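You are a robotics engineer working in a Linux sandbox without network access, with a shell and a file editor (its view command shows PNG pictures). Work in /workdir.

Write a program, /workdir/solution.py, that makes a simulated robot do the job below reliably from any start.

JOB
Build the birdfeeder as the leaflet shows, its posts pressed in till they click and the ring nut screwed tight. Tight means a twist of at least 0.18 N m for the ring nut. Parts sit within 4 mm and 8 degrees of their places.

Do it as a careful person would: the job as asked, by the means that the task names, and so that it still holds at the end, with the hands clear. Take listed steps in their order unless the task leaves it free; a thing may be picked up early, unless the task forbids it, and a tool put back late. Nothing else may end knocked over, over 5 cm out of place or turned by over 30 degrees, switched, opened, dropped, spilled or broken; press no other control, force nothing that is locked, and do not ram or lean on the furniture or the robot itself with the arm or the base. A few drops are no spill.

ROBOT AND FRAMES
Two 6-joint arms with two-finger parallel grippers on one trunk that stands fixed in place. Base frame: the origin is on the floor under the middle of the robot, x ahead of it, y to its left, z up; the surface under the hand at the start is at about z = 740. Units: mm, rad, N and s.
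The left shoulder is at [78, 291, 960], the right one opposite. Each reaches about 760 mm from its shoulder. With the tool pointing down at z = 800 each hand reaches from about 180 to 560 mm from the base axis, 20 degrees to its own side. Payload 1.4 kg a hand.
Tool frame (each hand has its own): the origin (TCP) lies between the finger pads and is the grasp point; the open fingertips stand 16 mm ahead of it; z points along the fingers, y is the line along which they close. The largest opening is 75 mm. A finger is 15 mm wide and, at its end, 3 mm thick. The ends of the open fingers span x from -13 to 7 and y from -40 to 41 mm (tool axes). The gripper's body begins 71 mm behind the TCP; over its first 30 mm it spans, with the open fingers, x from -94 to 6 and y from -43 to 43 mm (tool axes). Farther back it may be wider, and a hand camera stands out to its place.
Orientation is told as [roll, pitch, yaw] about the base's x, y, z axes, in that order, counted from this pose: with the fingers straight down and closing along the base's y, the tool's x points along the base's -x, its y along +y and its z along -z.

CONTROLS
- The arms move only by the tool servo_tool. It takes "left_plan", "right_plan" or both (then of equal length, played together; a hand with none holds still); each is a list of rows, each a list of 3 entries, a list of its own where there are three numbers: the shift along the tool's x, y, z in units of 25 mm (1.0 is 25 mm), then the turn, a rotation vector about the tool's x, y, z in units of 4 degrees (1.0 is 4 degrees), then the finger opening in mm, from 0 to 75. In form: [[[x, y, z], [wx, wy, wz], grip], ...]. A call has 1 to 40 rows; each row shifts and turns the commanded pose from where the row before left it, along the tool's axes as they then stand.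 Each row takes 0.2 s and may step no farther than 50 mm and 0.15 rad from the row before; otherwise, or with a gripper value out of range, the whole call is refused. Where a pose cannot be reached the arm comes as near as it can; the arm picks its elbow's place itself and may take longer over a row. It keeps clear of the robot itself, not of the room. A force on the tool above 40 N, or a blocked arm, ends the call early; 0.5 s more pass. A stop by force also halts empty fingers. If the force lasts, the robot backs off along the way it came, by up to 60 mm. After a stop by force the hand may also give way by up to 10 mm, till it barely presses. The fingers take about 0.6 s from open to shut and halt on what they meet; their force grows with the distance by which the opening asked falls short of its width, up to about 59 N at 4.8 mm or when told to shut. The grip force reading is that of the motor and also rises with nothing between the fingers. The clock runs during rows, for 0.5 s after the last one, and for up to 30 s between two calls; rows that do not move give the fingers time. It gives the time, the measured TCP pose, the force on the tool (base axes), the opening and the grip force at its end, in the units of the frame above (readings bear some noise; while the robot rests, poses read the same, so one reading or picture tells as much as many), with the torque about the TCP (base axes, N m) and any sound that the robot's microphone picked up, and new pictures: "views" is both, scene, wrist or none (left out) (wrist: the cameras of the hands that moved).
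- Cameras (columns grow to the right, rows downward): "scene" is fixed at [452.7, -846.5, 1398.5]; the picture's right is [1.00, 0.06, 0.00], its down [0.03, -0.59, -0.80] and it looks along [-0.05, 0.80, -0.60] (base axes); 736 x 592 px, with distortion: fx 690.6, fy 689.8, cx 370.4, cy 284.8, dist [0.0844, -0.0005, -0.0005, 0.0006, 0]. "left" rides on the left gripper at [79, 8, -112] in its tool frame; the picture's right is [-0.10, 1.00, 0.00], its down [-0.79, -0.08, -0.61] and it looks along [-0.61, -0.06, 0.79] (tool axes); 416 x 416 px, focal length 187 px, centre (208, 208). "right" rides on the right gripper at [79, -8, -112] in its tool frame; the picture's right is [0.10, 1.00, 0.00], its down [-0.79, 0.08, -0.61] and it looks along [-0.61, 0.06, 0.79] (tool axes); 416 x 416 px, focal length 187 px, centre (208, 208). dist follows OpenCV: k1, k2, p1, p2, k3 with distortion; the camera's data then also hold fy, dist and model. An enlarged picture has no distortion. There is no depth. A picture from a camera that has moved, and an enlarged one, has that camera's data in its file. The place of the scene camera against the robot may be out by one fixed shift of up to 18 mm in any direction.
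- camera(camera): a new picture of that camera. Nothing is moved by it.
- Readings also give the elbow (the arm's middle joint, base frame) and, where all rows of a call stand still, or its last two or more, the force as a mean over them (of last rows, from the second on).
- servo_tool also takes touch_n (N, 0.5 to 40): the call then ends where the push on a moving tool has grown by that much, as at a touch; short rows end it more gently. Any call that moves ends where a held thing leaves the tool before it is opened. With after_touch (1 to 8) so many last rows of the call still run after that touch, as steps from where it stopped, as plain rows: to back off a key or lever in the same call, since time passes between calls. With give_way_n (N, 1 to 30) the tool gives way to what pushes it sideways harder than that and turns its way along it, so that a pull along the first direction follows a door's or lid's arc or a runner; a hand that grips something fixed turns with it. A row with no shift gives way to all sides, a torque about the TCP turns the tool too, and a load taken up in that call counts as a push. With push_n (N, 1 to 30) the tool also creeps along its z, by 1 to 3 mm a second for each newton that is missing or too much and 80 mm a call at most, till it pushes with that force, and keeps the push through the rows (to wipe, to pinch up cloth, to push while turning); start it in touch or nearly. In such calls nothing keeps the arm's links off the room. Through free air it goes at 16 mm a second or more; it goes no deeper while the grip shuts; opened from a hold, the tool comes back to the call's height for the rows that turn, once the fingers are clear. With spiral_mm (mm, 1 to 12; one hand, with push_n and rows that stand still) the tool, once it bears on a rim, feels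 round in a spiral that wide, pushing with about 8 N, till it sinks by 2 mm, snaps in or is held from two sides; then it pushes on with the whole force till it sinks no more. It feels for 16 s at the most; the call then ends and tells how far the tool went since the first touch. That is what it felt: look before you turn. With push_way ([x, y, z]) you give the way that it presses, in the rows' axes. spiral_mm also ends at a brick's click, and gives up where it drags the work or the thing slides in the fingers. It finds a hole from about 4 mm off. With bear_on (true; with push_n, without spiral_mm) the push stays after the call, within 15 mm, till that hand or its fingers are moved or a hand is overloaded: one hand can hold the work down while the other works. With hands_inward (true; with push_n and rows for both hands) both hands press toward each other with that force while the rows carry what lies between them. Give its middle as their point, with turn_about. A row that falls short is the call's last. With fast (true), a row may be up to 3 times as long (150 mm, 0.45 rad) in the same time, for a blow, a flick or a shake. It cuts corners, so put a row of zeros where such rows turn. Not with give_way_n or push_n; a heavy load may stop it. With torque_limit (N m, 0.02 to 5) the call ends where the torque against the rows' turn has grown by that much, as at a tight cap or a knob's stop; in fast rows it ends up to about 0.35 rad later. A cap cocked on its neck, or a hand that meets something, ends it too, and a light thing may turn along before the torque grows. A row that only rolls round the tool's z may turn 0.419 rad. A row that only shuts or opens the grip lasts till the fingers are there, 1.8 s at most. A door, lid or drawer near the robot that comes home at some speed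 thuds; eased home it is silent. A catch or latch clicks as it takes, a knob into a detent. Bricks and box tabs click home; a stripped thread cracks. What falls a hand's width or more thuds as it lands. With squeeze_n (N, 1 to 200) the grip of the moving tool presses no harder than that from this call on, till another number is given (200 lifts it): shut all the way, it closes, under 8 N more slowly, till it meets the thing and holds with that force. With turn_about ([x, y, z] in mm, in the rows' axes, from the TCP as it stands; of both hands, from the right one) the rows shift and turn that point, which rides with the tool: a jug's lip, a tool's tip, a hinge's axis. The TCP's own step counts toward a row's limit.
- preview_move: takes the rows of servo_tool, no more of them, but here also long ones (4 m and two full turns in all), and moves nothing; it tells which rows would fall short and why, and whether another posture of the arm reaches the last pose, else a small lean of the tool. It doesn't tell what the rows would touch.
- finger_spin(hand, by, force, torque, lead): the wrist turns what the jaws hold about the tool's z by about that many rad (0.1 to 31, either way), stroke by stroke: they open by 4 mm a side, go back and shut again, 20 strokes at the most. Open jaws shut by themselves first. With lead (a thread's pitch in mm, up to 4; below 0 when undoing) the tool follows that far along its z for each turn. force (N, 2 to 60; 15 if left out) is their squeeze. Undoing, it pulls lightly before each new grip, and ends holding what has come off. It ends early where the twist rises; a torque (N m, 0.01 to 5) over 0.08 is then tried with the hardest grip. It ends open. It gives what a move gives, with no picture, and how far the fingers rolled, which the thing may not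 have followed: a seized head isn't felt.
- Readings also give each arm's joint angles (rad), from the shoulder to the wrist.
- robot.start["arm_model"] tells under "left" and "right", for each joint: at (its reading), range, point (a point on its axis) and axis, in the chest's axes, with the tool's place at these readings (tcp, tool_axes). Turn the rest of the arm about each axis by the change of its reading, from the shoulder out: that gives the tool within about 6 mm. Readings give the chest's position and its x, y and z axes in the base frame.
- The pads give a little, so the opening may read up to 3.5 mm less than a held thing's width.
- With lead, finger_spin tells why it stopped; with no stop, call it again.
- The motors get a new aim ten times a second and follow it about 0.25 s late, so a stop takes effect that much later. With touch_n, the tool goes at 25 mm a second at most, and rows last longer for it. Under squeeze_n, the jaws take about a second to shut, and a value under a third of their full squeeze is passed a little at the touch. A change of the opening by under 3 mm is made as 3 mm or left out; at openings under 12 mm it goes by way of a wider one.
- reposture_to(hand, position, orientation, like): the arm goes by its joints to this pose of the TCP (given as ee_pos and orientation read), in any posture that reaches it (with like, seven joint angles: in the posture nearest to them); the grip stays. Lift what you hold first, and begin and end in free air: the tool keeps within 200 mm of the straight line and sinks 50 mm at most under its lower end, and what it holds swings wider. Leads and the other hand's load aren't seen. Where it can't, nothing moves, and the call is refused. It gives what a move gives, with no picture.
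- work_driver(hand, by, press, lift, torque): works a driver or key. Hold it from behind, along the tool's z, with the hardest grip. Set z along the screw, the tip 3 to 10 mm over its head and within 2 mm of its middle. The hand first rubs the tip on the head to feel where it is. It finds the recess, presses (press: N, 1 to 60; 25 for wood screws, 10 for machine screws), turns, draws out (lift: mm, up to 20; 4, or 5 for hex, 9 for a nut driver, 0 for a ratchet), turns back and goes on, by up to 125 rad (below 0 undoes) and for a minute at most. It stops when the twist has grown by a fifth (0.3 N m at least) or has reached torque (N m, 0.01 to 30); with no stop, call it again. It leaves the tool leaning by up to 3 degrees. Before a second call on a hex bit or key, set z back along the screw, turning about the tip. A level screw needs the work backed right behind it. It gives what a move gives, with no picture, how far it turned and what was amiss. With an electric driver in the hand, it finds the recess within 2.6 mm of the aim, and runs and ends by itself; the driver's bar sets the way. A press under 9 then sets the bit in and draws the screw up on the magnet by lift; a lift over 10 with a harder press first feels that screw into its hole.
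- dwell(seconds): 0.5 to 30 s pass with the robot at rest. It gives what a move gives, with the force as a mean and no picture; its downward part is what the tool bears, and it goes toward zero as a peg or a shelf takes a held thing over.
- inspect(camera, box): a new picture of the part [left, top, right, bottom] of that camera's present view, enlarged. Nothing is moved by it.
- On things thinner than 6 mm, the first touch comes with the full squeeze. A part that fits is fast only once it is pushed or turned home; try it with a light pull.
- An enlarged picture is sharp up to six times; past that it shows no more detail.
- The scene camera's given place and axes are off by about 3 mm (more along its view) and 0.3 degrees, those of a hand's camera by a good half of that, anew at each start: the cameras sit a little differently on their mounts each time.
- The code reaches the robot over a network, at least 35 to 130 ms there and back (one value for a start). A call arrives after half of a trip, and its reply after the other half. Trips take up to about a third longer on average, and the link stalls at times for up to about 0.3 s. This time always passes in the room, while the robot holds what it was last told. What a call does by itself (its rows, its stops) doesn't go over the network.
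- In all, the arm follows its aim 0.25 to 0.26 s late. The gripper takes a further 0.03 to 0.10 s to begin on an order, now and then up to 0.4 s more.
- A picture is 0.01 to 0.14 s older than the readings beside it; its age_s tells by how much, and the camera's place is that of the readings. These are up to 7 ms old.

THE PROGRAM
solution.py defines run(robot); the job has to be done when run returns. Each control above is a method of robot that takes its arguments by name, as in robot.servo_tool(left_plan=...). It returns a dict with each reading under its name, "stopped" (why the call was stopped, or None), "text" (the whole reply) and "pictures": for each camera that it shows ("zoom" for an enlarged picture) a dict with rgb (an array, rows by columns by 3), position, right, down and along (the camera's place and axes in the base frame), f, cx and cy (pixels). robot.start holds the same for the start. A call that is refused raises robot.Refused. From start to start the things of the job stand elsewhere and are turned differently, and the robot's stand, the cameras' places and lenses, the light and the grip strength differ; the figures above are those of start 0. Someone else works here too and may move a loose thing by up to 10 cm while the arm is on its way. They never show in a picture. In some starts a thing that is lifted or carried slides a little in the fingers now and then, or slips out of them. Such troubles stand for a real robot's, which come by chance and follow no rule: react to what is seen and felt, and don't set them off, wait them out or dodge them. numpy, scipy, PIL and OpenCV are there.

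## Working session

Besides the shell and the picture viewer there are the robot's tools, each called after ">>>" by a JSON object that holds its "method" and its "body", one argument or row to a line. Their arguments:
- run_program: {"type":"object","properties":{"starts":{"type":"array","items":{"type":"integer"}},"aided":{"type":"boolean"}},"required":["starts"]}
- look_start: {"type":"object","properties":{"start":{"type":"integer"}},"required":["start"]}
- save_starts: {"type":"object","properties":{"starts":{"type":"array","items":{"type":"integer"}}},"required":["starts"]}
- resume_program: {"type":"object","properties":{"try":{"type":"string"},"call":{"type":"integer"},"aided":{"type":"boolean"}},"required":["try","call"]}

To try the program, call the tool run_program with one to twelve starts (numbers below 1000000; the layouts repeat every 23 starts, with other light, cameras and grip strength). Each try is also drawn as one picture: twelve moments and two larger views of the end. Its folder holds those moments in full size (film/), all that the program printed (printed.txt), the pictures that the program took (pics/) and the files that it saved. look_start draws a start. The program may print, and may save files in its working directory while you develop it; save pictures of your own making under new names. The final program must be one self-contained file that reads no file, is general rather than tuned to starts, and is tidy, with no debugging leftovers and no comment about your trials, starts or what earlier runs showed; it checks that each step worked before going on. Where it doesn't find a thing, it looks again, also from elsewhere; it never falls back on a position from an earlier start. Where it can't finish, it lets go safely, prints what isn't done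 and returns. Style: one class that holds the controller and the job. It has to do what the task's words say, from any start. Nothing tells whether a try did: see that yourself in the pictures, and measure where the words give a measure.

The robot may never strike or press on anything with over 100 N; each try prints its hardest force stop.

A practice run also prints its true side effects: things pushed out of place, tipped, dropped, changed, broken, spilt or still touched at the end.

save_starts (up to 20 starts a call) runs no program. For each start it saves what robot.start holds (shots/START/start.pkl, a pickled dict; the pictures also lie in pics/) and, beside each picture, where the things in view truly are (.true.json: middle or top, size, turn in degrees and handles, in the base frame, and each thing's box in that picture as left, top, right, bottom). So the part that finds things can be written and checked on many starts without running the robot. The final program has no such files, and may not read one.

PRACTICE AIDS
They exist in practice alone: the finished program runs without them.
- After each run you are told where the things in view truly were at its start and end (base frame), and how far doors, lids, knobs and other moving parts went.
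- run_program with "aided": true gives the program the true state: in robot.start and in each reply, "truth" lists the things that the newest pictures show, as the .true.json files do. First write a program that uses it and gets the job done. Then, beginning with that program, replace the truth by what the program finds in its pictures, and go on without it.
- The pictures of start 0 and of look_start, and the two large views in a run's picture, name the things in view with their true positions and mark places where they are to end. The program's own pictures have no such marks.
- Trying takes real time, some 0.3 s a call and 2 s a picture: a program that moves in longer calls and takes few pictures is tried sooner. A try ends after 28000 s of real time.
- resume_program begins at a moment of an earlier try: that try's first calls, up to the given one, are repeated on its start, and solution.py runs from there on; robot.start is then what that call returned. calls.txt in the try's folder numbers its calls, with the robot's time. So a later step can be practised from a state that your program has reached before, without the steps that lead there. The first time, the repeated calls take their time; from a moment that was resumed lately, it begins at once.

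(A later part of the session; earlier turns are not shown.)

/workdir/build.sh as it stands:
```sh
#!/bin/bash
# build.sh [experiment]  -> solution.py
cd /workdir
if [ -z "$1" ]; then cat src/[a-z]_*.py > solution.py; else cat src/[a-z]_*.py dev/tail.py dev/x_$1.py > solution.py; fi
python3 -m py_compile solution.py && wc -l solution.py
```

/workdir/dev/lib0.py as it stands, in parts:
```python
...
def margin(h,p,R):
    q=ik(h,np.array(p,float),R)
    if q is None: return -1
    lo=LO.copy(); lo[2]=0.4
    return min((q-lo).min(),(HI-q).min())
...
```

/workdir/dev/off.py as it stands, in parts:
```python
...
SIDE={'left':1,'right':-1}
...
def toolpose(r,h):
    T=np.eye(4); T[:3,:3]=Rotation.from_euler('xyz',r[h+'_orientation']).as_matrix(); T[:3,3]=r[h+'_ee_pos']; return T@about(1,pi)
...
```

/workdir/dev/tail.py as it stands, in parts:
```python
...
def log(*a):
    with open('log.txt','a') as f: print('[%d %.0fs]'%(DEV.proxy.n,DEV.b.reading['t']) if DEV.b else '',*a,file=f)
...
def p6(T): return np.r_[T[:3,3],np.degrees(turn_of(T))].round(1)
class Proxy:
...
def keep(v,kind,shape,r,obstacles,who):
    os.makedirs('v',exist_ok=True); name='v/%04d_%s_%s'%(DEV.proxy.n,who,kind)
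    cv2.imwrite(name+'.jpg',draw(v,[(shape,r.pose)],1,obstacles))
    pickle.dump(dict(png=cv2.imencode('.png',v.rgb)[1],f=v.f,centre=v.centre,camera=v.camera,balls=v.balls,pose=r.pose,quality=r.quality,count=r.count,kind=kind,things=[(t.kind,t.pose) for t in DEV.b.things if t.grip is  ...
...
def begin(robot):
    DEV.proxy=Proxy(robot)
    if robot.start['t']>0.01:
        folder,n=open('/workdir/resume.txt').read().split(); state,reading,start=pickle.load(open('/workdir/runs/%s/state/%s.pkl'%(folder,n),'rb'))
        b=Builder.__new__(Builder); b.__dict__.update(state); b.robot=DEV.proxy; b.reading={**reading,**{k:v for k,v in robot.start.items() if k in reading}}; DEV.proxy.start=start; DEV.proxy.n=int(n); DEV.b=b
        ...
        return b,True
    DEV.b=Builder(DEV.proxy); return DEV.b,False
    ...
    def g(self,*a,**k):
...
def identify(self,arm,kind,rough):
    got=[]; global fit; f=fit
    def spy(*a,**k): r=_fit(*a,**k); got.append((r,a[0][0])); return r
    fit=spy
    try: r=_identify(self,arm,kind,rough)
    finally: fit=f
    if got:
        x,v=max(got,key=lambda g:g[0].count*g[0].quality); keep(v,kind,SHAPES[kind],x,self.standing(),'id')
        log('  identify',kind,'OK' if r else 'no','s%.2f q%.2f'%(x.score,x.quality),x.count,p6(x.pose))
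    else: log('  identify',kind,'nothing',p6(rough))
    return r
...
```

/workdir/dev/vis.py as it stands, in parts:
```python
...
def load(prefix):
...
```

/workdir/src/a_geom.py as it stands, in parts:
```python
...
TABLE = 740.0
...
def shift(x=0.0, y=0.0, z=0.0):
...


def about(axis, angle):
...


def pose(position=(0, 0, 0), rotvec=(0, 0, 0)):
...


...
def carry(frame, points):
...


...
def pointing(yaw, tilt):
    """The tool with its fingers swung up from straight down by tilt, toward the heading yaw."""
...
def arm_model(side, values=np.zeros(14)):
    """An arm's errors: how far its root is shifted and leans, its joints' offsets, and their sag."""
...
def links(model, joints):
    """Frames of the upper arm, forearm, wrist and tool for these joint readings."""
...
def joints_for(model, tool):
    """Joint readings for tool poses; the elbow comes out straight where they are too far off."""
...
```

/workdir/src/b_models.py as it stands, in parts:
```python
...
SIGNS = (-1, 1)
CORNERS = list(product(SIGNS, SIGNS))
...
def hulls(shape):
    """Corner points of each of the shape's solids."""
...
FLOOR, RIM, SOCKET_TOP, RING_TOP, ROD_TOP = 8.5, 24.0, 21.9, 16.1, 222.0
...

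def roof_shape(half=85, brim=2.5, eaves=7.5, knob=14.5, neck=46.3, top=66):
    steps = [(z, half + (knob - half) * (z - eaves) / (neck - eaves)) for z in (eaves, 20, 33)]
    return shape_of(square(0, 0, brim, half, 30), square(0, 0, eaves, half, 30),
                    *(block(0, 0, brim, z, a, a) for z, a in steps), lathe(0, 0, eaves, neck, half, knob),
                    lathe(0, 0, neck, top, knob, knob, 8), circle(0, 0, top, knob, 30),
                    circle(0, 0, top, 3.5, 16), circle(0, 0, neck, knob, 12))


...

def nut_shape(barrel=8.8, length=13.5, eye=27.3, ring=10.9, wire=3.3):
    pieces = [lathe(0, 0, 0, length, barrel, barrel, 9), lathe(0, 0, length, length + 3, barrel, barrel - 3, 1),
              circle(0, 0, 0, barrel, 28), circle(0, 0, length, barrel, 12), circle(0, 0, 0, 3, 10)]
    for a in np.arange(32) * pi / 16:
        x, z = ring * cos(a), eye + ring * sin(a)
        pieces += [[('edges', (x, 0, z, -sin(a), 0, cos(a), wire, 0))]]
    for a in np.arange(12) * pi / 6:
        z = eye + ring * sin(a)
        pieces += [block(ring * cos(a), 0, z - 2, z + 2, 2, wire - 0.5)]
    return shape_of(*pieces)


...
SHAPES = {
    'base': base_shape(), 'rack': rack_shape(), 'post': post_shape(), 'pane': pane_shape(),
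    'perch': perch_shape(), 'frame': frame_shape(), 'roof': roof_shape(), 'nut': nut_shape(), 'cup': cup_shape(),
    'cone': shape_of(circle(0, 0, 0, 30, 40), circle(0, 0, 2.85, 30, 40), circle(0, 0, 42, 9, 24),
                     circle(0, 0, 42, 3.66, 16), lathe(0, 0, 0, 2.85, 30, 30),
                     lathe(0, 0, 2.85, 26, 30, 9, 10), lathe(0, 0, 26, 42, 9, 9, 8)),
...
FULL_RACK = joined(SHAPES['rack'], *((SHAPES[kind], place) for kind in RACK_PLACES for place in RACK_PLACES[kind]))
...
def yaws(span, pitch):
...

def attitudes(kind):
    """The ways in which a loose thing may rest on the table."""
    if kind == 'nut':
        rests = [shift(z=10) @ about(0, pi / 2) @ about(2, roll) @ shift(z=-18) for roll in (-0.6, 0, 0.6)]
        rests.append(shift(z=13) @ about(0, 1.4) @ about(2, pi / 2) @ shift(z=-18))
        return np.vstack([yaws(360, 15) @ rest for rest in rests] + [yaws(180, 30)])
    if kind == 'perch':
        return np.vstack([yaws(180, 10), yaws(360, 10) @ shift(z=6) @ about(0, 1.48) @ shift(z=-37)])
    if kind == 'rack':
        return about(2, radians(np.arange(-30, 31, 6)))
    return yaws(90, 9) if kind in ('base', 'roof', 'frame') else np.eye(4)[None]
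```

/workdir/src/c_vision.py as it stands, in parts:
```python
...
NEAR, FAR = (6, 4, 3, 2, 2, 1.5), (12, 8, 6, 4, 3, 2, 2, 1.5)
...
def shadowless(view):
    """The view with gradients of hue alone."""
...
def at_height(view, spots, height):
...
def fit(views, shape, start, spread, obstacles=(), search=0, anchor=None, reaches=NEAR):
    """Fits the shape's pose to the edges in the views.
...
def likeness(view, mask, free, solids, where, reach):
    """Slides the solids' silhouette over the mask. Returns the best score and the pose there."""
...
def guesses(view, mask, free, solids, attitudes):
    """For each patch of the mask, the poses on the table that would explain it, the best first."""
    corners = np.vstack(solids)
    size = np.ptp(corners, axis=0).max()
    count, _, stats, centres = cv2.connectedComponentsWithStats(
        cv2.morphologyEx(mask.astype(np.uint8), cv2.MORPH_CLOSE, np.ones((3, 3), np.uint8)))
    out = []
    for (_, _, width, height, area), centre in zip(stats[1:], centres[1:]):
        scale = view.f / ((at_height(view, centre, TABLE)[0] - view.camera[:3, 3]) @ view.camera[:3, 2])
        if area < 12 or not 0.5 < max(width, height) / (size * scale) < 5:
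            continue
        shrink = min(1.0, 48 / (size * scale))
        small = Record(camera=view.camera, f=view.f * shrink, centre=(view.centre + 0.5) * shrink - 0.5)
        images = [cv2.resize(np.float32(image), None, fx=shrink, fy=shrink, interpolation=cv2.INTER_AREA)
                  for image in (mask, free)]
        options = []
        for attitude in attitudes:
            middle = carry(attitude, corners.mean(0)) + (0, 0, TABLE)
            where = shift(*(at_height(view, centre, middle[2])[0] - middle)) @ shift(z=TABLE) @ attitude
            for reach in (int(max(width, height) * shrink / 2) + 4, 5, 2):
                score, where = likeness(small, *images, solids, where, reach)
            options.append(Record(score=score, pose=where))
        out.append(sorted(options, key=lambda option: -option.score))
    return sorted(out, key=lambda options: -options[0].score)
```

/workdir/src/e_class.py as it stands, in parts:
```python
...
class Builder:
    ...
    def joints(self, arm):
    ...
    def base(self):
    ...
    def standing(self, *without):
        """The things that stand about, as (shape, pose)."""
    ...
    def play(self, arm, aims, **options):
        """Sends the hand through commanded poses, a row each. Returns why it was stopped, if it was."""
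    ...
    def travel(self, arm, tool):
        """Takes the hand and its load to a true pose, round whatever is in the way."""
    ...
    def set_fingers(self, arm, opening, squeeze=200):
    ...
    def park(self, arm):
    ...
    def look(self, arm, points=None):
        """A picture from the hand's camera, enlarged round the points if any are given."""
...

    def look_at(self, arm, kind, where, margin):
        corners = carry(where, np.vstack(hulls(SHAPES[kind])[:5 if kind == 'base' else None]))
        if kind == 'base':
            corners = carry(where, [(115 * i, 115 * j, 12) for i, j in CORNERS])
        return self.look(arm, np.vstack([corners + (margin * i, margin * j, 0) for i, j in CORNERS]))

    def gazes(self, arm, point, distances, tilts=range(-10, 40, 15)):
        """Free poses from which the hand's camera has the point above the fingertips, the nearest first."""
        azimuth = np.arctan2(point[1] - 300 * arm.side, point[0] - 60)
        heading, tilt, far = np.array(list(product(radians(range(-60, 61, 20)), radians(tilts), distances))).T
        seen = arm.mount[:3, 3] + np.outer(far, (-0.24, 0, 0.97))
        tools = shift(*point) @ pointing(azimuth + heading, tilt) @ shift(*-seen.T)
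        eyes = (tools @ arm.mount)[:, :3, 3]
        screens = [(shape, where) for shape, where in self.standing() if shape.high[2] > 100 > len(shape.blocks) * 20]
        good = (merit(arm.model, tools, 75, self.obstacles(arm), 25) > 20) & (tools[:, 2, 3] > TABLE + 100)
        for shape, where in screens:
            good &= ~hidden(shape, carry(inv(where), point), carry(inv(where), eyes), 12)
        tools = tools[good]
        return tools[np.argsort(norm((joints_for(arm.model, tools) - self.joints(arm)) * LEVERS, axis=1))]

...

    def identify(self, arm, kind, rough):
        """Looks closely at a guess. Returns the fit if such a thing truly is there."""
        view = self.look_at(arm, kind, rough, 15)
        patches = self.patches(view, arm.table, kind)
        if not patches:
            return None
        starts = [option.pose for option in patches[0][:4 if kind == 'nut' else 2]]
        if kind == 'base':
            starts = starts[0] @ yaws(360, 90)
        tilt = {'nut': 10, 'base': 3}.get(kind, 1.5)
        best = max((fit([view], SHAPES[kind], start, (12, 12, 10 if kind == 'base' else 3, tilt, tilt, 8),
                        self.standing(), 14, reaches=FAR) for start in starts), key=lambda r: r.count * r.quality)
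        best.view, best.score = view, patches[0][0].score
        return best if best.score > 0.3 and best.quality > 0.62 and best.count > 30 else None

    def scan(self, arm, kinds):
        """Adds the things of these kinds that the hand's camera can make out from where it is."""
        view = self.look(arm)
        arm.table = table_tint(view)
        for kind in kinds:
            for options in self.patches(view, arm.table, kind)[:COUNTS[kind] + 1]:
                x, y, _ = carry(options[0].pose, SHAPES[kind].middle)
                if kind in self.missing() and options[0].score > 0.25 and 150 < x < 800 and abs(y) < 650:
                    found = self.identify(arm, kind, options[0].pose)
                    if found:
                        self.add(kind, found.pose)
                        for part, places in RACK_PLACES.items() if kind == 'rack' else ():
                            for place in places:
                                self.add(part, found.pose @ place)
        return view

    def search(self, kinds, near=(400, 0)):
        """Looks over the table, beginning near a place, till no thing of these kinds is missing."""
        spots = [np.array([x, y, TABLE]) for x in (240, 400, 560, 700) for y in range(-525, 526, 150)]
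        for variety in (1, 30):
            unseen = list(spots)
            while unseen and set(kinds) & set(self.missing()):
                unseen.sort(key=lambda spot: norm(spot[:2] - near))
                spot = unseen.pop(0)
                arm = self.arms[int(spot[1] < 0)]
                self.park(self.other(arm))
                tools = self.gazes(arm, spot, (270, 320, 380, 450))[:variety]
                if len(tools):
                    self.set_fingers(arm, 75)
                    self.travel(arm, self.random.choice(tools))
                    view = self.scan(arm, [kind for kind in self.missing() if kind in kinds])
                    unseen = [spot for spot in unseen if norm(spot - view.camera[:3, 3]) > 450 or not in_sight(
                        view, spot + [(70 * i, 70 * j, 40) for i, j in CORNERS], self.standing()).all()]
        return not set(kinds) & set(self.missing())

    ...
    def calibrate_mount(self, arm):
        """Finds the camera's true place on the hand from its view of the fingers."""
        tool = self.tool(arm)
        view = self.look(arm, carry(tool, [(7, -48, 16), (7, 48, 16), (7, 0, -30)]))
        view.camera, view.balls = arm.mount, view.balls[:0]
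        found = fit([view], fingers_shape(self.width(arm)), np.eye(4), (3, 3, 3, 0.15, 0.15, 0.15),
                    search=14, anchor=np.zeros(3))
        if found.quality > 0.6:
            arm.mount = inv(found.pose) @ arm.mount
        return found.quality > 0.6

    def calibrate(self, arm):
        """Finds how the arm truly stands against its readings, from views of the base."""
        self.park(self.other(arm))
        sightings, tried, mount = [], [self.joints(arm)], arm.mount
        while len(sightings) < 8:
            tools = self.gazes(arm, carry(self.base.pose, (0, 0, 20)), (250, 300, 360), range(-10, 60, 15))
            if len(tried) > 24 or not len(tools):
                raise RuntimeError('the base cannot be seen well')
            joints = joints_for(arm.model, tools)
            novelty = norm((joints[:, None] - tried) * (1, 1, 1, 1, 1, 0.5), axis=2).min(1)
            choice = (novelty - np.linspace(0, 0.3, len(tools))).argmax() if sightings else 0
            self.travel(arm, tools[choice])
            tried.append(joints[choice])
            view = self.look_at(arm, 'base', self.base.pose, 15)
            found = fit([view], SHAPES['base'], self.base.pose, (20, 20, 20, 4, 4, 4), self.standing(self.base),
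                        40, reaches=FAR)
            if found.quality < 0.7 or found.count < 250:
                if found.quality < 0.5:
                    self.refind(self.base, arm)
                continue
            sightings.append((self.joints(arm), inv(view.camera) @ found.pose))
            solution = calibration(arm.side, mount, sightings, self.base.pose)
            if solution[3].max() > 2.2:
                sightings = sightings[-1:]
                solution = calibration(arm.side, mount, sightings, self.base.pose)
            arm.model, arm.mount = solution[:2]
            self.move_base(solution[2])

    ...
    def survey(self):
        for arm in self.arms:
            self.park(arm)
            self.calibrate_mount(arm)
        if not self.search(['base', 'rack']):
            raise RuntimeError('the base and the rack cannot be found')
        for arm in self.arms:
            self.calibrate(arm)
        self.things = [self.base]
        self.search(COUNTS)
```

View /tmp/m.png

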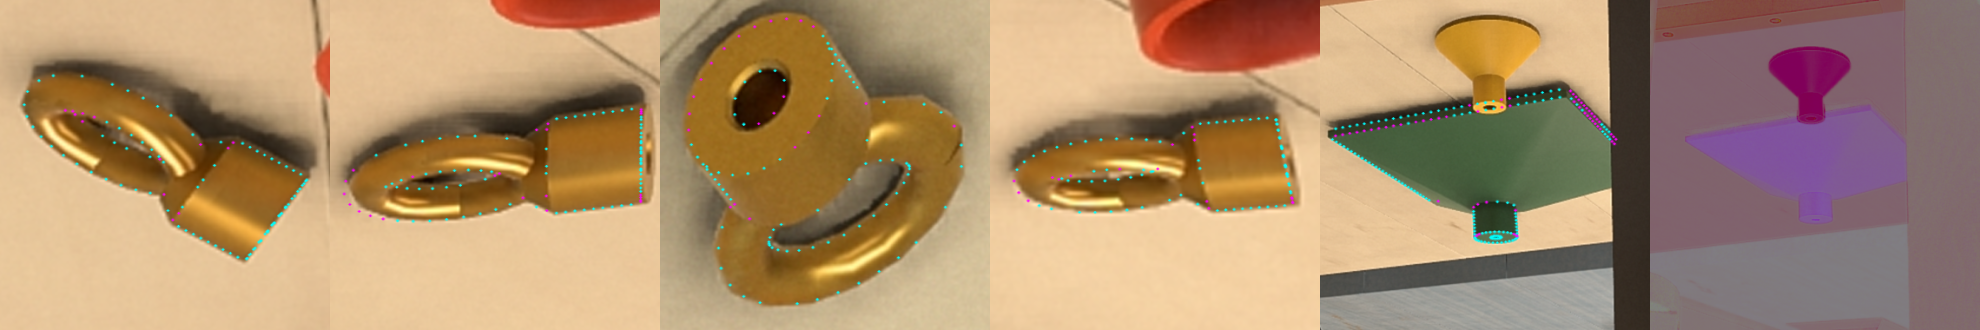

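```bash
cd /workdir && python3 - <<'E'
s=open('src/b_models.py').read()
s=s.replace("barrel=8.8, length=13.5, eye=27.3, ring=10.9, wire=3.3","barrel=8.7, length=13.8, eye=27.8, ring=11.3, wire=3.1").replace("brim=2.5, eaves=7.5, knob=14.5, neck=46.3","brim=3, eaves=8, knob=14.5, neck=46")
a=s.index('def attitudes')
s=s[:a]+'''def attitudes(kind):
    """The ways in which a loose thing may rest on the table, each with the turns that differ."""
    if kind == 'nut':
        rests = [shift(z=z) @ about(0, lean) @ about(2, roll) @ shift(z=-18) for z, lean, roll
                 in ((8.7, pi / 2, -0.5), (8.7, pi / 2, 0), (8.7, pi / 2, 0.5), (12.4, 1.36, pi / 2))]
        return [yaws(360, 15) @ rest for rest in rests] + [yaws(180, 30)]
    if kind == 'perch':
        return [yaws(180, 10)] + [yaws(180, 10) @ shift(z=6) @ about(0, 1.49 * k) @ shift(z=-37) for k in SIGNS]
    if kind == 'rack':
        return [about(2, radians(np.arange(-30, 31, 6)))]
    return [yaws(90, 9) if kind in ('base', 'roof', 'frame') else yaws(1, 1)]
'''
open('src/b_models.py','w').write(s)
s=open('src/c_vision.py').read()
a=s.index('        options = []\n')
s=s[:a]+'''        options = []
        for family in attitudes:
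            tries = []
            for attitude in family:
                middle = carry(attitude, corners.mean(0)) + (0, 0, TABLE)
                where = shift(*(at_height(view, centre, middle[2])[0] - middle)) @ shift(z=TABLE) @ attitude
                for reach in (int(max(width, height) * shrink / 2) + 4, 5, 2):
                    score, where = likeness(small, *images, solids, where, reach)
                tries.append(Record(score=score, pose=where))
            options.append(max(tries, key=lambda option: option.score))
        out.append(sorted(options, key=lambda option: -option.score))
    return sorted(out, key=lambda options: -options[0].score)


'''
open('src/c_vision.py','w').write(s)
s=open('src/e_class.py').read()
a=s.index('    def identify'); b=s.index('    def scan')
s=s[:a]+'''    def identify(self, arm, kind, guesses):
        """Looks closely at the guesses for a patch. Returns the fit if such a thing truly is there."""
        view = self.look_at(arm, kind, [guess.pose for guess in guesses], 12)
        patches = self.patches(view, arm.table, kind)
        if not patches:
            return None
        starts = [option.pose for option in patches[0]]
        if kind == 'base':
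            starts = starts[0] @ yaws(360, 90)
        shape = FULL_RACK if kind == 'rack' else SHAPES[kind]
        depth, tilt = {'nut': (3, 10), 'base': (10, 3), 'rack': (10, 3)}.get(kind, (4, 1.5))
        best = max((fit([shadowless(view) if kind == 'nut' else view], shape, start, (12, 12, depth, tilt, tilt, 8),
                        self.standing(), 14, reaches=FAR) for start in starts), key=lambda r: r.count * r.quality ** 2)
        best.score = patches[0][0].score
        return best if best.score > 0.3 and best.quality > 0.6 and best.count > len(shape.edges) / 5 else None

'''+s[b:]
s=s.replace("self.identify(arm, kind, options[0].pose)","self.identify(arm, kind, options)")
a=s.index('    def look_at'); b=s.index('    def gazes')
s=s[:a]+'''    def look_at(self, arm, kind, poses, margin):
        """An enlarged picture of a thing that has one of these poses, give or take the margin."""
        corners = np.vstack(hulls(FULL_RACK if kind == 'rack' else SHAPES[kind]))
        if kind == 'base':
            corners = corners[corners[:, 2] <= RIM]
        corners = carry(np.array(poses), corners).reshape(-1, 3)
        return self.look(arm, np.vstack([corners + (margin * i, margin * j, 0) for i, j in CORNERS]))

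'''+s[b:]
s=s.replace("self.look_at(arm, 'base', self.base.pose, 15)","self.look_at(arm, 'base', [self.base.pose], 15)")
s=s.replace("search=14, anchor=np.zeros(3))","search=14, anchor=np.zeros(3), reaches=FAR)")
s=s.replace('''        for arm in self.arms:
            self.park(arm)
            self.calibrate_mount(arm)
''','''        for arm in self.arms:
            self.park(arm)
            for heading in (0.8, -0.3, 1.2):
                if self.calibrate_mount(arm):
                    break
                self.travel(arm, shift(250, 440 * arm.side, 1030) @ pointing(heading * arm.side, 0.1))
''').replace("if found.quality > 0.6:\n            arm.mount","if found.quality > 0.75:\n            arm.mount").replace("return found.quality > 0.6","return found.quality > 0.75")
s=s.replace("                    self.set_fingers(arm, 75)\n","                    arm.opening = 75.0\n")
open('src/e_class.py','w').write(s)
s=open('dev/tail.py').read()
s=s.replace("keep(v,kind,SHAPES[kind],x","keep(v,kind,FULL_RACK if kind=='rack' else SHAPES[kind],x").replace("'nothing',p6(rough))","'nothing',p6(rough[0].pose))").replace("'s%.2f q%.2f'%(x.score,x.quality)","'s%.2f/%.2f q%.2f'%(rough[0].score,getattr(x,'score',-1),x.quality)").replace("g[0].count*g[0].quality)","g[0].count*g[0].quality**2)")
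open('dev/tail.py','w').write(s)
E
./build.sh survey
```

```text
1260 solution.py
```

>>> {"method": "run_program", "body": {
  "starts": [0,1]
}}

```text
start 0: the program ran to its end; ended at 157 s after 98 calls; force stops 0; side effects: none; picture: runs/013_start0/film.png
truly, at the start (base frame, mm): birdfeeder base middle [435.0, 100.0, 851.0], turned -90.0 degrees; seed cone middle [310.0, 356.0, 761.0], turned 91.0 degrees; amber pane middle [468.0, -137.0, 798.0], turned -91.0 degrees; bird perch middle [251.0, -178.0, 761.0], turned -146.0 degrees; amber pane middle [467.0, -261.0, 798.0], turned -91.0 degrees; bird perch middle [589.0, 35.0, 761.0], turned -104.0 degrees; amber pane middle [416.0, -137.0, 798.0], turned -91.0 degrees; bird perch middle [252.0, 0.0, 761.0], turned -43.0 degrees; amber pane middle [415.0, -261.0, 798.0], turned -91.0 degrees; bird perch middle [654.0, -365.0, 761.0], turned -112.0 degrees; jelly cup middle [609.0, 178.0, 753.0], turned 144.0 degrees; jelly cup middle [259.0, 202.0, 753.0], turned -123.0 degrees; top frame middle [291.0, 491.0, 746.0], turned -169.0 degrees; birdfeeder roof middle [606.0, 424.0, 773.0], turned -77.0 degrees; roof washer middle [252.0, 98.0, 742.0], turned 177.0 degrees; corner post middle [526.0, -95.0, 812.0], turned -91.0 degrees
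truly, at the end (base frame, mm): birdfeeder base middle [435.0, 100.0, 851.0], turned -90.0 degrees; seed cone middle [310.0, 356.0, 761.0], turned 91.0 degrees; amber pane middle [468.0, -137.0, 798.0], turned -91.0 degrees; bird perch middle [251.0, -178.0, 761.0], turned -146.0 degrees; amber pane middle [467.0, -261.0, 798.0], turned -91.0 degrees; bird perch middle [589.0, 35.0, 761.0], turned -104.0 degrees; amber pane middle [416.0, -137.0, 798.0], turned -91.0 degrees; bird perch middle [252.0, 0.0, 761.0], turned -43.0 degrees; amber pane middle [415.0, -261.0, 798.0], turned -91.0 degrees; bird perch middle [654.0, -365.0, 761.0], turned -112.0 degrees; jelly cup middle [609.0, 178.0, 753.0], turned 144.0 degrees; jelly cup middle [259.0, 202.0, 753.0], turned -123.0 degrees; top frame middle [291.0, 491.0, 746.0], turned -169.0 degrees; birdfeeder roof middle [606.0, 424.0, 773.0], turned -77.0 degrees; roof washer middle [252.0, 98.0, 742.0], turned 177.0 degrees; corner post middle [526.0, -95.0, 812.0], turned -91.0 degrees
missing []

start 1: the program ran to its end; ended at 119 s after 83 calls; force stops 0; side effects: none; picture: runs/013_start1/film.png
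truly, at the start (base frame, mm): birdfeeder base middle [513.0, 71.0, 851.0], turned -102.0 degrees; seed cone middle [531.0, 294.0, 761.0], turned -78.0 degrees; amber pane middle [523.0, -183.0, 798.0], turned -90.0 degrees; bird perch middle [415.0, -94.0, 761.0], turned -174.0 degrees; amber pane middle [523.0, -307.0, 798.0], turned -90.0 degrees; bird perch middle [513.0, -497.0, 761.0], turned 49.0 degrees; amber pane middle [471.0, -183.0, 798.0], turned -90.0 degrees; bird perch middle [651.0, -195.0, 761.0], turned 116.0 degrees; amber pane middle [471.0, -307.0, 798.0], turned -90.0 degrees; bird perch middle [315.0, -86.0, 761.0], turned -103.0 degrees; jelly cup middle [318.0, 60.0, 753.0], turned 82.0 degrees; jelly cup middle [390.0, 266.0, 753.0], turned 48.0 degrees; top frame middle [362.0, 489.0, 746.0], turned -22.0 degrees; birdfeeder roof middle [603.0, 452.0, 773.0], turned 88.0 degrees; roof washer middle [329.0, 297.0, 742.0], turned 50.0 degrees; corner post middle [580.0, -140.0, 812.0], turned -90.0 degrees
truly, at the end (base frame, mm): birdfeeder base middle [513.0, 71.0, 851.0], turned -102.0 degrees; seed cone middle [531.0, 294.0, 761.0], turned -78.0 degrees; amber pane middle [523.0, -183.0, 798.0], turned -90.0 degrees; bird perch middle [415.0, -94.0, 761.0], turned -174.0 degrees; amber pane middle [523.0, -307.0, 798.0], turned -90.0 degrees; bird perch middle [513.0, -497.0, 761.0], turned 49.0 degrees; amber pane middle [471.0, -183.0, 798.0], turned -90.0 degrees; bird perch middle [651.0, -195.0, 761.0], turned 116.0 degrees; amber pane middle [471.0, -307.0, 798.0], turned -90.0 degrees; bird perch middle [315.0, -86.0, 761.0], turned -103.0 degrees; jelly cup middle [318.0, 60.0, 753.0], turned 82.0 degrees; jelly cup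 middle [390.0, 266.0, 753.0], turned 48.0 degrees; top frame middle [362.0, 489.0, 746.0], turned -22.0 degrees; birdfeeder roof middle [603.0, 452.0, 773.0], turned 88.0 degrees; roof washer middle [329.0, 297.0, 742.0], turned 50.0 degrees; corner post middle [580.0, -140.0, 812.0], turned -90.0 degrees
missing []
```

```bash
cd /workdir && for k in 0 1; do cut -c1-110 runs/013_start$k/log.txt | grep -v "scan\|fit calibrate base\|\] post\|\] pane" | sed '/CHECKPOINT/q'; done
python3 - <<'E'
exec(open('/workdir/dev/off.py').read())
M=pickle.load(open('/workdir/runs/013_start0/moves.pkl','rb'))+pickle.load(open('/workdir/runs/013_start1/moves.pkl','rb'))
for m in M[:24]:
    i=int('right_plan' in m['k']); h=['left','right'][i]; p=arm_model(SIDE[h]); a=joints_for(p,m['aims'][i]); r=joints_for(p,toolpose(m['r'],h))
    T=m['aims'][i]
    for row in m['k'][h+'_plan'][::-1][:2]: T=T@inv(pose(np.array(row[0])*25,np.array(row[1])*radians(4)))
    print(h[0],np.round((a-r)*1000,1),np.round((a-joints_for(p,T))*1000).astype(int))
E
```

```text
[2 3s]   fit calibrate_mount other q0.90 69 [ 2.98 -1.08 -1.19 -0.03  0.01  0.04]
[4 5s]   fit calibrate_mount other q0.90 72 [ 1.04 -1.42  0.97  0.01  0.03 -0.02]
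[4 5s] search ['base', 'rack']
[7 9s]   identify base OK s0.66/0.76 q0.96 698 [439.1  95.4 738.5  -1.    0.7 -92. ]
[8 9s]   identify rack OK s0.37/0.38 q0.88 755 [ 518.4 -207.   737.2   -0.1    1.1   -2.6]
[8 9s] calibrate left
[25 41s] calibrate right
[42 74s] search 
[45 77s]   identify rack no s0.53/0.48 q0.30 212 [ 548.3 -206.8  732.6   -0.3   -0.2  -10.8]
[46 77s]   identify rack no s0.30/0.48 q0.35 249 [ 551.2 -211.6  731.8   -1.7   -2.    -9.2]
[47 77s]   identify roof OK s0.75/0.79 q0.64 128 [598.5 416.1 742.8   1.8   2.9  20. ]
[48 77s]   identify frame no s0.39/0.35 q0.24 66 [ 592.2 -313.3  741.3    0.4    0.8   71. ]
[49 77s]   identify frame no s0.32/0.28 q0.09 20 [ 560.9 -133.6  738.1    0.1    0.3   25.8]
[50 77s]   identify perch OK s0.80/0.85 q0.92 93 [253.2  -0.1 739.8  -0.3   0.1 136.3]
[51 77s]   identify perch OK s0.73/0.89 q0.93 106 [588.   33.9 740.8  -0.1   0.4  75.7]
[52 77s]   identify perch no s0.29/0.89 q0.38 33 [ 820.6 -335.2  738.3    0.6   -0.9   80.8]
[53 77s]   identify washer no s0.84/0.49 q0.55 47 [920.8 294.7 739.8   0.2  -0.3  -0. ]
[54 77s]   identify washer OK s0.82/0.95 q0.99 84 [253.3  98.4 738.4  -0.1   0.    0. ]
[55 77s]   identify nut no s0.89/0.77 q0.49 49 [422.2 372.9 747.5  71.2  56.1  50.9]
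[56 77s]   identify nut no s0.64/0.74 q0.25 24 [616.1 -95.1 748.3  68.1 -70.  -69.3]
[59 86s]   identify rack no s0.27/0.27 q0.26 132 [ 574.1 -257.3  731.3   -0.9   -3.8  -20.7]
[60 86s]   identify frame no s0.38/0.33 q0.12 28 [ 588.3 -329.2  739.1    0.3    1.8    0.5]
[61 86s]   identify cone OK s0.80/0.94 q1.00 124 [307.2 357.8 740.1  -0.1   0.2  -2.9]
[62 86s]   identify cup OK s0.69/0.88 q0.81 81 [258.6 205.9 738.    0.1  -0.    0. ]
[63 86s]   identify perch OK s0.76/0.80 q0.91 102 [ 251.  -176.8  740.5   -0.3   -0.2   34.5]
[64 86s]   identify nut no s0.82/0.72 q0.44 48 [419.9 368.4 752.3  86.6  67.5  67.5]
[65 86s]   identify nut no s0.81/0.70 q0.38 44 [ 434.8 -104.2  738.5   70.    -0.3  165.7]
[68 96s]   identify rack OK s0.67/0.68 q0.85 754 [ 525.6 -201.4  740.3   -0.2   -0.2   -0.9]
[69 96s]   identify cup OK s0.56/0.88 q0.77 78 [611.6 176.4 739.8   0.1  -0.7   2.7]
[70 96s]   identify perch no s0.34/0.73 q0.39 27 [ 936.9 -381.1  740.3  -68.5  -61.2   64. ]
[74 105s]   identify nut no s0.27/0.08 q0.29 22 [ 943.5 -300.1  749.5   78.6  -90.3 -106.6]
[81 122s]   identify perch OK s0.44/0.47 q0.72 29 [569.8 459.4 742.7 -85.   -9.5  10.3]
[82 122s]   identify nut no s0.80/0.72 q0.55 64 [429.7 369.1 749.5  51.1  88.   76.3]
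[86 132s]   identify nut no s0.44/0.51 q0.43 30 [441.6 384.6 744.6  76.8  14.8   8.4]
[87 132s]   identify nut no s0.43/0.00 q0.43 3 [ 719.2 -172.6  748.7   61.8  110.5  126.4]
[94 149s]   identify nut OK s0.75/0.81 q0.74 71 [418.7 364.  748.6  68.7  58.9  26.9]
[98 156s]   identify frame OK s0.56/0.59 q0.96 194 [296.3 495.3 740.7   0.1  -0.   10.4]
[98 156s] CHECKPOINT survey
[2 3s]   fit calibrate_mount other q0.93 76 [-4.15  0.19  3.13 -0.    0.02 -0.  ]
[4 5s]   fit calibrate_mount other q0.89 68 [-0.37  0.36 -2.04 -0.03  0.01  0.02]
[4 5s] search ['base', 'rack']
[7 9s]   identify base OK s0.61/0.69 q0.93 641 [ 515.7   72.5  744.7   -0.1    2.4 -104.7]
[8 9s]   identify rack OK s0.33/0.34 q0.80 595 [ 570.5 -245.7  734.1    1.6    1.4   -2.1]
[8 9s] calibrate left
[25 41s] calibrate right
[42 69s] search 
[45 71s]   identify rack no s0.26/0.18 q0.18 174 [ 507.9 -231.4  740.9   -2.    -2.    30.5]
[46 71s]   identify roof OK s0.56/0.61 q0.81 121 [614.1 462.6 736.8  -0.7   0.   -2. ]
[47 71s]   identify frame no s0.31/0.33 q0.19 51 [ 757.5 -494.4  741.4   -1.     2.6   82.2]
[48 71s]   identify cone OK s0.74/0.91 q0.98 121 [531.4 293.8 740.7  -0.    0.2  -2. ]
[49 71s]   identify cup OK s0.76/0.89 q0.78 78 [319.4  61.9 739.    0.   -0.1   0. ]
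[50 71s]   identify cup OK s0.73/0.85 q0.72 55 [391.4 267.6 739.9   0.2  -0.   -0. ]
[51 71s]   identify perch OK s0.86/0.88 q0.88 106 [313.9 -84.8 740.3   1.    0.9  76.8]
[52 71s]   identify perch OK s0.74/0.82 q0.93 101 [413.9 -93.5 741.    0.    0.1   5.6]
[53 71s]   identify perch OK s0.65/0.90 q0.97 117 [ 511.2 -498.   740.3   -0.4   -0.1   48.3]
[54 71s]   identify nut no s0.29/0.43 q0.46 22 [441.  329.4 752.3  15.9 134.2 106.7]
[57 78s]   identify rack no s0.29/0.32 q0.40 218 [ 633.7 -123.   728.2   -0.8   -2.5   -6.4]
[58 78s]   identify frame no s0.35/0.28 q0.21 52 [ 697.4 -208.4  741.    -1.6    0.4   80.9]
[59 78s]   identify washer OK s0.41/0.68 q0.98 60 [332.9 301.7 739.1   0.1  -0.    0. ]
[60 78s]   identify nut OK s0.91/0.81 q0.77 67 [437.  373.3 745.1  68.   47.3 -12.3]
[63 84s]   identify rack OK s0.36/0.78 q0.80 757 [ 579.9 -248.2  740.3   -0.4   -0.2   -0.5]
[67 91s]   identify perch no s0.69/0.73 q0.49 34 [641.7 405.6 742.8  85.4  -1.9  -2.1]
[70 94s]   identify perch no s0.56/0.64 q0.43 37 [573.4 409.8 743.1  85.4  -2.   -1.7]
[76 105s]   identify perch OK s0.55/0.65 q0.96 67 [ 647.6 -194.1  743.2    0.4    0.6  116.3]
[83 118s]   identify frame OK s0.43/0.77 q0.98 269 [363.3 490.5 732.3  -0.7   0.2  67.6]
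[83 118s] CHECKPOINT survey
l [ 9.4 -6.2  7.9 -8.2  1.4  3.7] [-129  -41   26  -13   -6  -81]
r [-0.1 -5.   1.9  4.9 -3.2  1.7] [-13 -66 -12  18 -17  88]
r [ 1.1  4.8 -5.3  4.2 -4.8 -2.6] [ 63  17 -17   4 -17 -53]
r [-2.5 -1.4  0.1 -0.2  6.9  4.4] [-59 -16  16  -3  15  50]
l [  3.1   6.7   1.9 -11.9  -8.4  -1.7] [ 29  15  31 -42 -56 -78]
l [ 0.5  6.2 -2.7 -2.6  8.2  5.3] [ 63  12   1 -28  89 126]
l [ 2.3  1.4  1.8 -2.7 -3.1  5.8] [ -34   46 -193  221  -77   66]
l [-0.4  0.4  0.7  0.5 -0.9 -5.9] [ -12   16    7   -5  -51 -131]
l [ 1.8  2.5 -0.8 -8.1 -3.3  5.9] [ -10  -13  109 -108  -37  118]
l [-6.7  7.3 -6.3  3.8 -3.2 -3.6] [ 58 -78 -62 180 100  96]
l [-4.6  4.9 -9.1 10.1 -5.4 -7.5] [ -33  118 -161  119  -43 -115]
l [ 1.6  1.  -4.9  3.7 -6.6 -3.2] [ -75   46  -11   31  -85 -175]
l [ 1.   3.1 -5.5  4.   5.3  4.1] [-18 -34   9   2  40  84]
r [ 2.3  4.7 -1.2 -4.5 -1.9 -4.9] [ 86  15  40 -94 -32 -17]
r [ -1.8 -10.8  26.3 -14.5   3.3   1. ] [  50   80 -135  106   91  150]
r [-0.9 -2.1  7.3 -2.1 -7.7 -1.3] [ -29   -6    3    5  -53 -119]
r [ 1.2 -2.8  3.3 -8.1  8.   3.2] [ 36  -7  62 -72  81 116]
r [-2.3  3.5 -3.1  0.4 -8.7 -6. ] [ -33   18   -7  -26  -68 -134]
r [  3.3   0.7 -10.5  12.3  11.2   7.9] [ 28 -10 -62  87  76 130]
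r [ 1.6 -6.   4.6 -4.9  3.2  5.3] [   4 -216  388 -293    8    6]
r [-0.1  3.2 -0.6 -5.7  4.5  2.1] [   1   83  116 -308    4    2]
r [ 1.7  0.5 -6.9 11.1  3.7  9.6] [-26 -21 -45 161  24  71]
r [-1.   4.2 -5.7  8.8 -5.6  4.5] [ 69 -21   4 104 -31  91]
r [-0.5 -7.4  4.4 -9.4  7.1 -2.2] [-37 -21 -12 -77  77 -27]
```

```bash
cd /workdir && cat > dev/x_hyst.py <<'E'
def run(robot):
    b,resumed=begin(robot)
    try:
        arm=b.arms[0]; T=shift(380,200,900)@pointing(-0.3,0.3); b.travel(arm,T); q0=joints_for(arm.model,T)
        r=b.robot.inspect(camera='left',box=[0,0,100,100]); log(list(r),r['text'],{k:v for k,v in r['pictures']['zoom'].items() if k!='rgb'})
        def go(d,rows=1):
            b.play(arm,[links(arm.plain,q0+d/1000)[3]]*rows); log(np.ones(6)*d,np.round((b.joints(arm)-q0)*1000,1),b.reading['left_contact_force'])
        for d in (0,0,3,6,9,12,15,12,9,6,3,0,-3,-6,-9,-12,-15,0,0,20,0,-20,0): go(d)
        for amp in (10,14):
          for d in (5,-5,0):
            A=[links(arm.plain,q0+(d+amp*s*f)/1000)[3] for f,s in zip(np.linspace(1,0,9),[1,-1]*5)]
            b.play(arm,A); log('dither',amp,d,np.round((b.joints(arm)-q0)*1000,1))
    except Exception: log(traceback.format_exc()); print('EXC')
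E
./build.sh hyst; echo 013_start0 98 > resume.txt
```

```text
1266 solution.py
```

>>> {"method": "resume_program", "body": {
  "try": "013_start0",
  "call": 98
}}

```text
start 0: the program ran to its end; ended at 193 s after 31 calls; force stops 0; side effects: none; picture: runs/014_start0/film.png
truly, at the start (base frame, mm): birdfeeder base middle [435.0, 100.0, 851.0], turned -90.0 degrees; seed cone middle [310.0, 356.0, 761.0], turned 91.0 degrees; amber pane middle [468.0, -137.0, 798.0], turned -91.0 degrees; bird perch middle [251.0, -178.0, 761.0], turned -146.0 degrees; amber pane middle [467.0, -261.0, 798.0], turned -91.0 degrees; bird perch middle [589.0, 35.0, 761.0], turned -104.0 degrees; amber pane middle [416.0, -137.0, 798.0], turned -91.0 degrees; bird perch middle [252.0, 0.0, 761.0], turned -43.0 degrees; amber pane middle [415.0, -261.0, 798.0], turned -91.0 degrees; bird perch middle [654.0, -365.0, 761.0], turned -112.0 degrees; jelly cup middle [609.0, 178.0, 753.0], turned 144.0 degrees; jelly cup middle [259.0, 202.0, 753.0], turned -123.0 degrees; top frame middle [291.0, 491.0, 746.0], turned -169.0 degrees; birdfeeder roof middle [606.0, 424.0, 773.0], turned -77.0 degrees; roof washer middle [252.0, 98.0, 742.0], turned 177.0 degrees; corner post middle [526.0, -95.0, 812.0], turned -91.0 degrees
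truly, at the end (base frame, mm): birdfeeder base middle [435.0, 100.0, 851.0], turned -90.0 degrees; seed cone middle [310.0, 356.0, 761.0], turned 91.0 degrees; amber pane middle [468.0, -137.0, 798.0], turned -91.0 degrees; bird perch middle [251.0, -178.0, 761.0], turned -146.0 degrees; amber pane middle [467.0, -261.0, 798.0], turned -91.0 degrees; bird perch middle [589.0, 35.0, 761.0], turned -104.0 degrees; amber pane middle [416.0, -137.0, 798.0], turned -91.0 degrees; bird perch middle [252.0, 0.0, 761.0], turned -43.0 degrees; amber pane middle [415.0, -261.0, 798.0], turned -91.0 degrees; bird perch middle [654.0, -365.0, 761.0], turned -112.0 degrees; jelly cup middle [609.0, 178.0, 753.0], turned 144.0 degrees; jelly cup middle [259.0, 202.0, 753.0], turned -123.0 degrees; top frame middle [291.0, 491.0, 746.0], turned -169.0 degrees; birdfeeder roof middle [606.0, 424.0, 773.0], turned -77.0 degrees; roof washer middle [252.0, 98.0, 742.0], turned 177.0 degrees; corner post middle [526.0, -95.0, 812.0], turned -91.0 degrees
```

```bash
cd /workdir && cut -c1-700 runs/014_start0/log.txt | sed -E 's/\[( *-?[0-9]+\.) [-0-9. ]*\] \[/\1 [/'
```

```text
[98 156s] resumed 013_start0 98 156.1 [array([-0.1,  0.1,  0. ]), array([0.1, 0. , 0.2])]
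[100 159s] ['stopped', 'text', '4.16 times; it has an f, cx and cy of its own', 'pictures'] 4.16 times; it has an f, cx and cy of its own {'position': array([278.5, 237.7, 986.8]), 'right': array([0.37, 0.93, 0.02]), 'down': array([ 0.57, -0.25,  0.78]), 'along': array([ 0.73, -0.28, -0.62]), 'f': 779.6, 'cx': 865.3, 'cy': 865.3, 'age_s': 0.115}
[101 160s] 0. [ -3.7  -9.   13.5  -4.7  -7.9 -10. ] [0.0, 0.9, 0.8]
[102 161s] 0. [ -3.7  -9.   13.5  -4.7  -7.9 -10. ] [-1.9, 0.5, 1.2]
[103 162s] 3. [-1.2  1.8  6.4  0.7 -3.  -5.5] [-1.3, 0.8, -0.4]
[104 163s] 6. [3.5 3.7 7.  5.3 1.6 1.9] [-2.7, 0.2, -0.3]
[105 164s] 9. [ 9.4  4.6 16.4  5.3  7.6  7.8] [-3.7, 2.0, -0.6]
[106 164s] 12. [12.4  9.2 13.3  9.7  9.4  7.8] [0.1, 1.1, 1.1]
[107 165s] 15. [13.7 12.7 14.3 12.5 12.1 12.1] [-0.7, 1.1, 0.7]
[108 166s] 12. [13.  14.2 12.  13.3 11.9 11.4] [-0.8, 0.7, -0.7]
[109 167s] 9. [ 7.6 11.7 12.3  7.3  8.1 11. ] [1.6, -1.6, 0.0]
[110 168s] 6. [ 5.1 13.5  3.6  9.2  6.2 10.5] [0.8, -0.1, -0.6]
[111 169s] 3. [-0.1  6.3  2.3  5.5  2.2  4.3] [3.3, -1.0, -0.8]
[112 169s] 0. [ 0.7  5.6 -0.5  3.9  2.3  4. ] [0.8, -0.4, -1.5]
[113 170s] -3. [-3.4  1.5 -4.7  0.  -3.6 -1. ] [4.5, -1.5, -0.4]
[114 171s] -6. [-7.3 -4.5 -1.3 -3.3 -5.2  0.1] [0.1, -1.0, -1.6]
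[115 172s] -9. [-8.6 -7.8 -5.9 -7.4 -6.  -4.2] [-0.6, -0.2, -1.4]
[116 173s] -12. [-13.2  -7.9 -11.6  -6.7  -8.4  -5.7] [-0.1, -0.5, -1.6]
[117 174s] -15. [-15.3 -16.2  -8.5 -17.5 -12.8 -11.6] [2.8, -1.1, 0.4]
[118 174s] 0. [-7.1 -4.5  3.1 -5.8 -6.9 -6.5] [0.0, -0.2, 1.7]
[119 175s] 0. [-7.  -4.8  3.8 -6.2 -6.9 -6.4] [0.2, 0.1, 1.1]
[120 176s] 20. [14.4 12.9 29.   9.7 14.6 11.9] [-3.6, 1.1, -0.2]
[121 177s] 0. [ 2.5  3.6  3.1 -0.4  8.   6.8] [0.3, 0.0, -2.1]
[122 178s] -20. [-18.4 -22.5  -5.6 -27.1 -15.5 -14.6] [1.9, 0.2, -1.5]
[123 179s] 0. [ -2.8  -3.9   5.8 -10.   -4.8  -6.2] [2.4, -0.1, 1.1]
[124 181s] dither 10 5 [6.1 4.  2.2 4.8 4.3 4.5]
[125 184s] dither 10 -5 [-5.7 -2.9 -9.1 -3.2 -7.1 -0.3]
[126 186s] dither 10 0 [-0.7  0.6 -3.3  2.6 -0.5 -0.2]
[127 188s] dither 14 5 [3.4 5.8 4.4 5.9 2.6 1.9]
[128 191s] dither 14 -5 [-5.6 -5.2 -6.9  0.  -3.4 -1.2]
[129 193s] dither 14 0 [ 0.4  1.8 -1.4 -0.4  0.3 -1.1]
```

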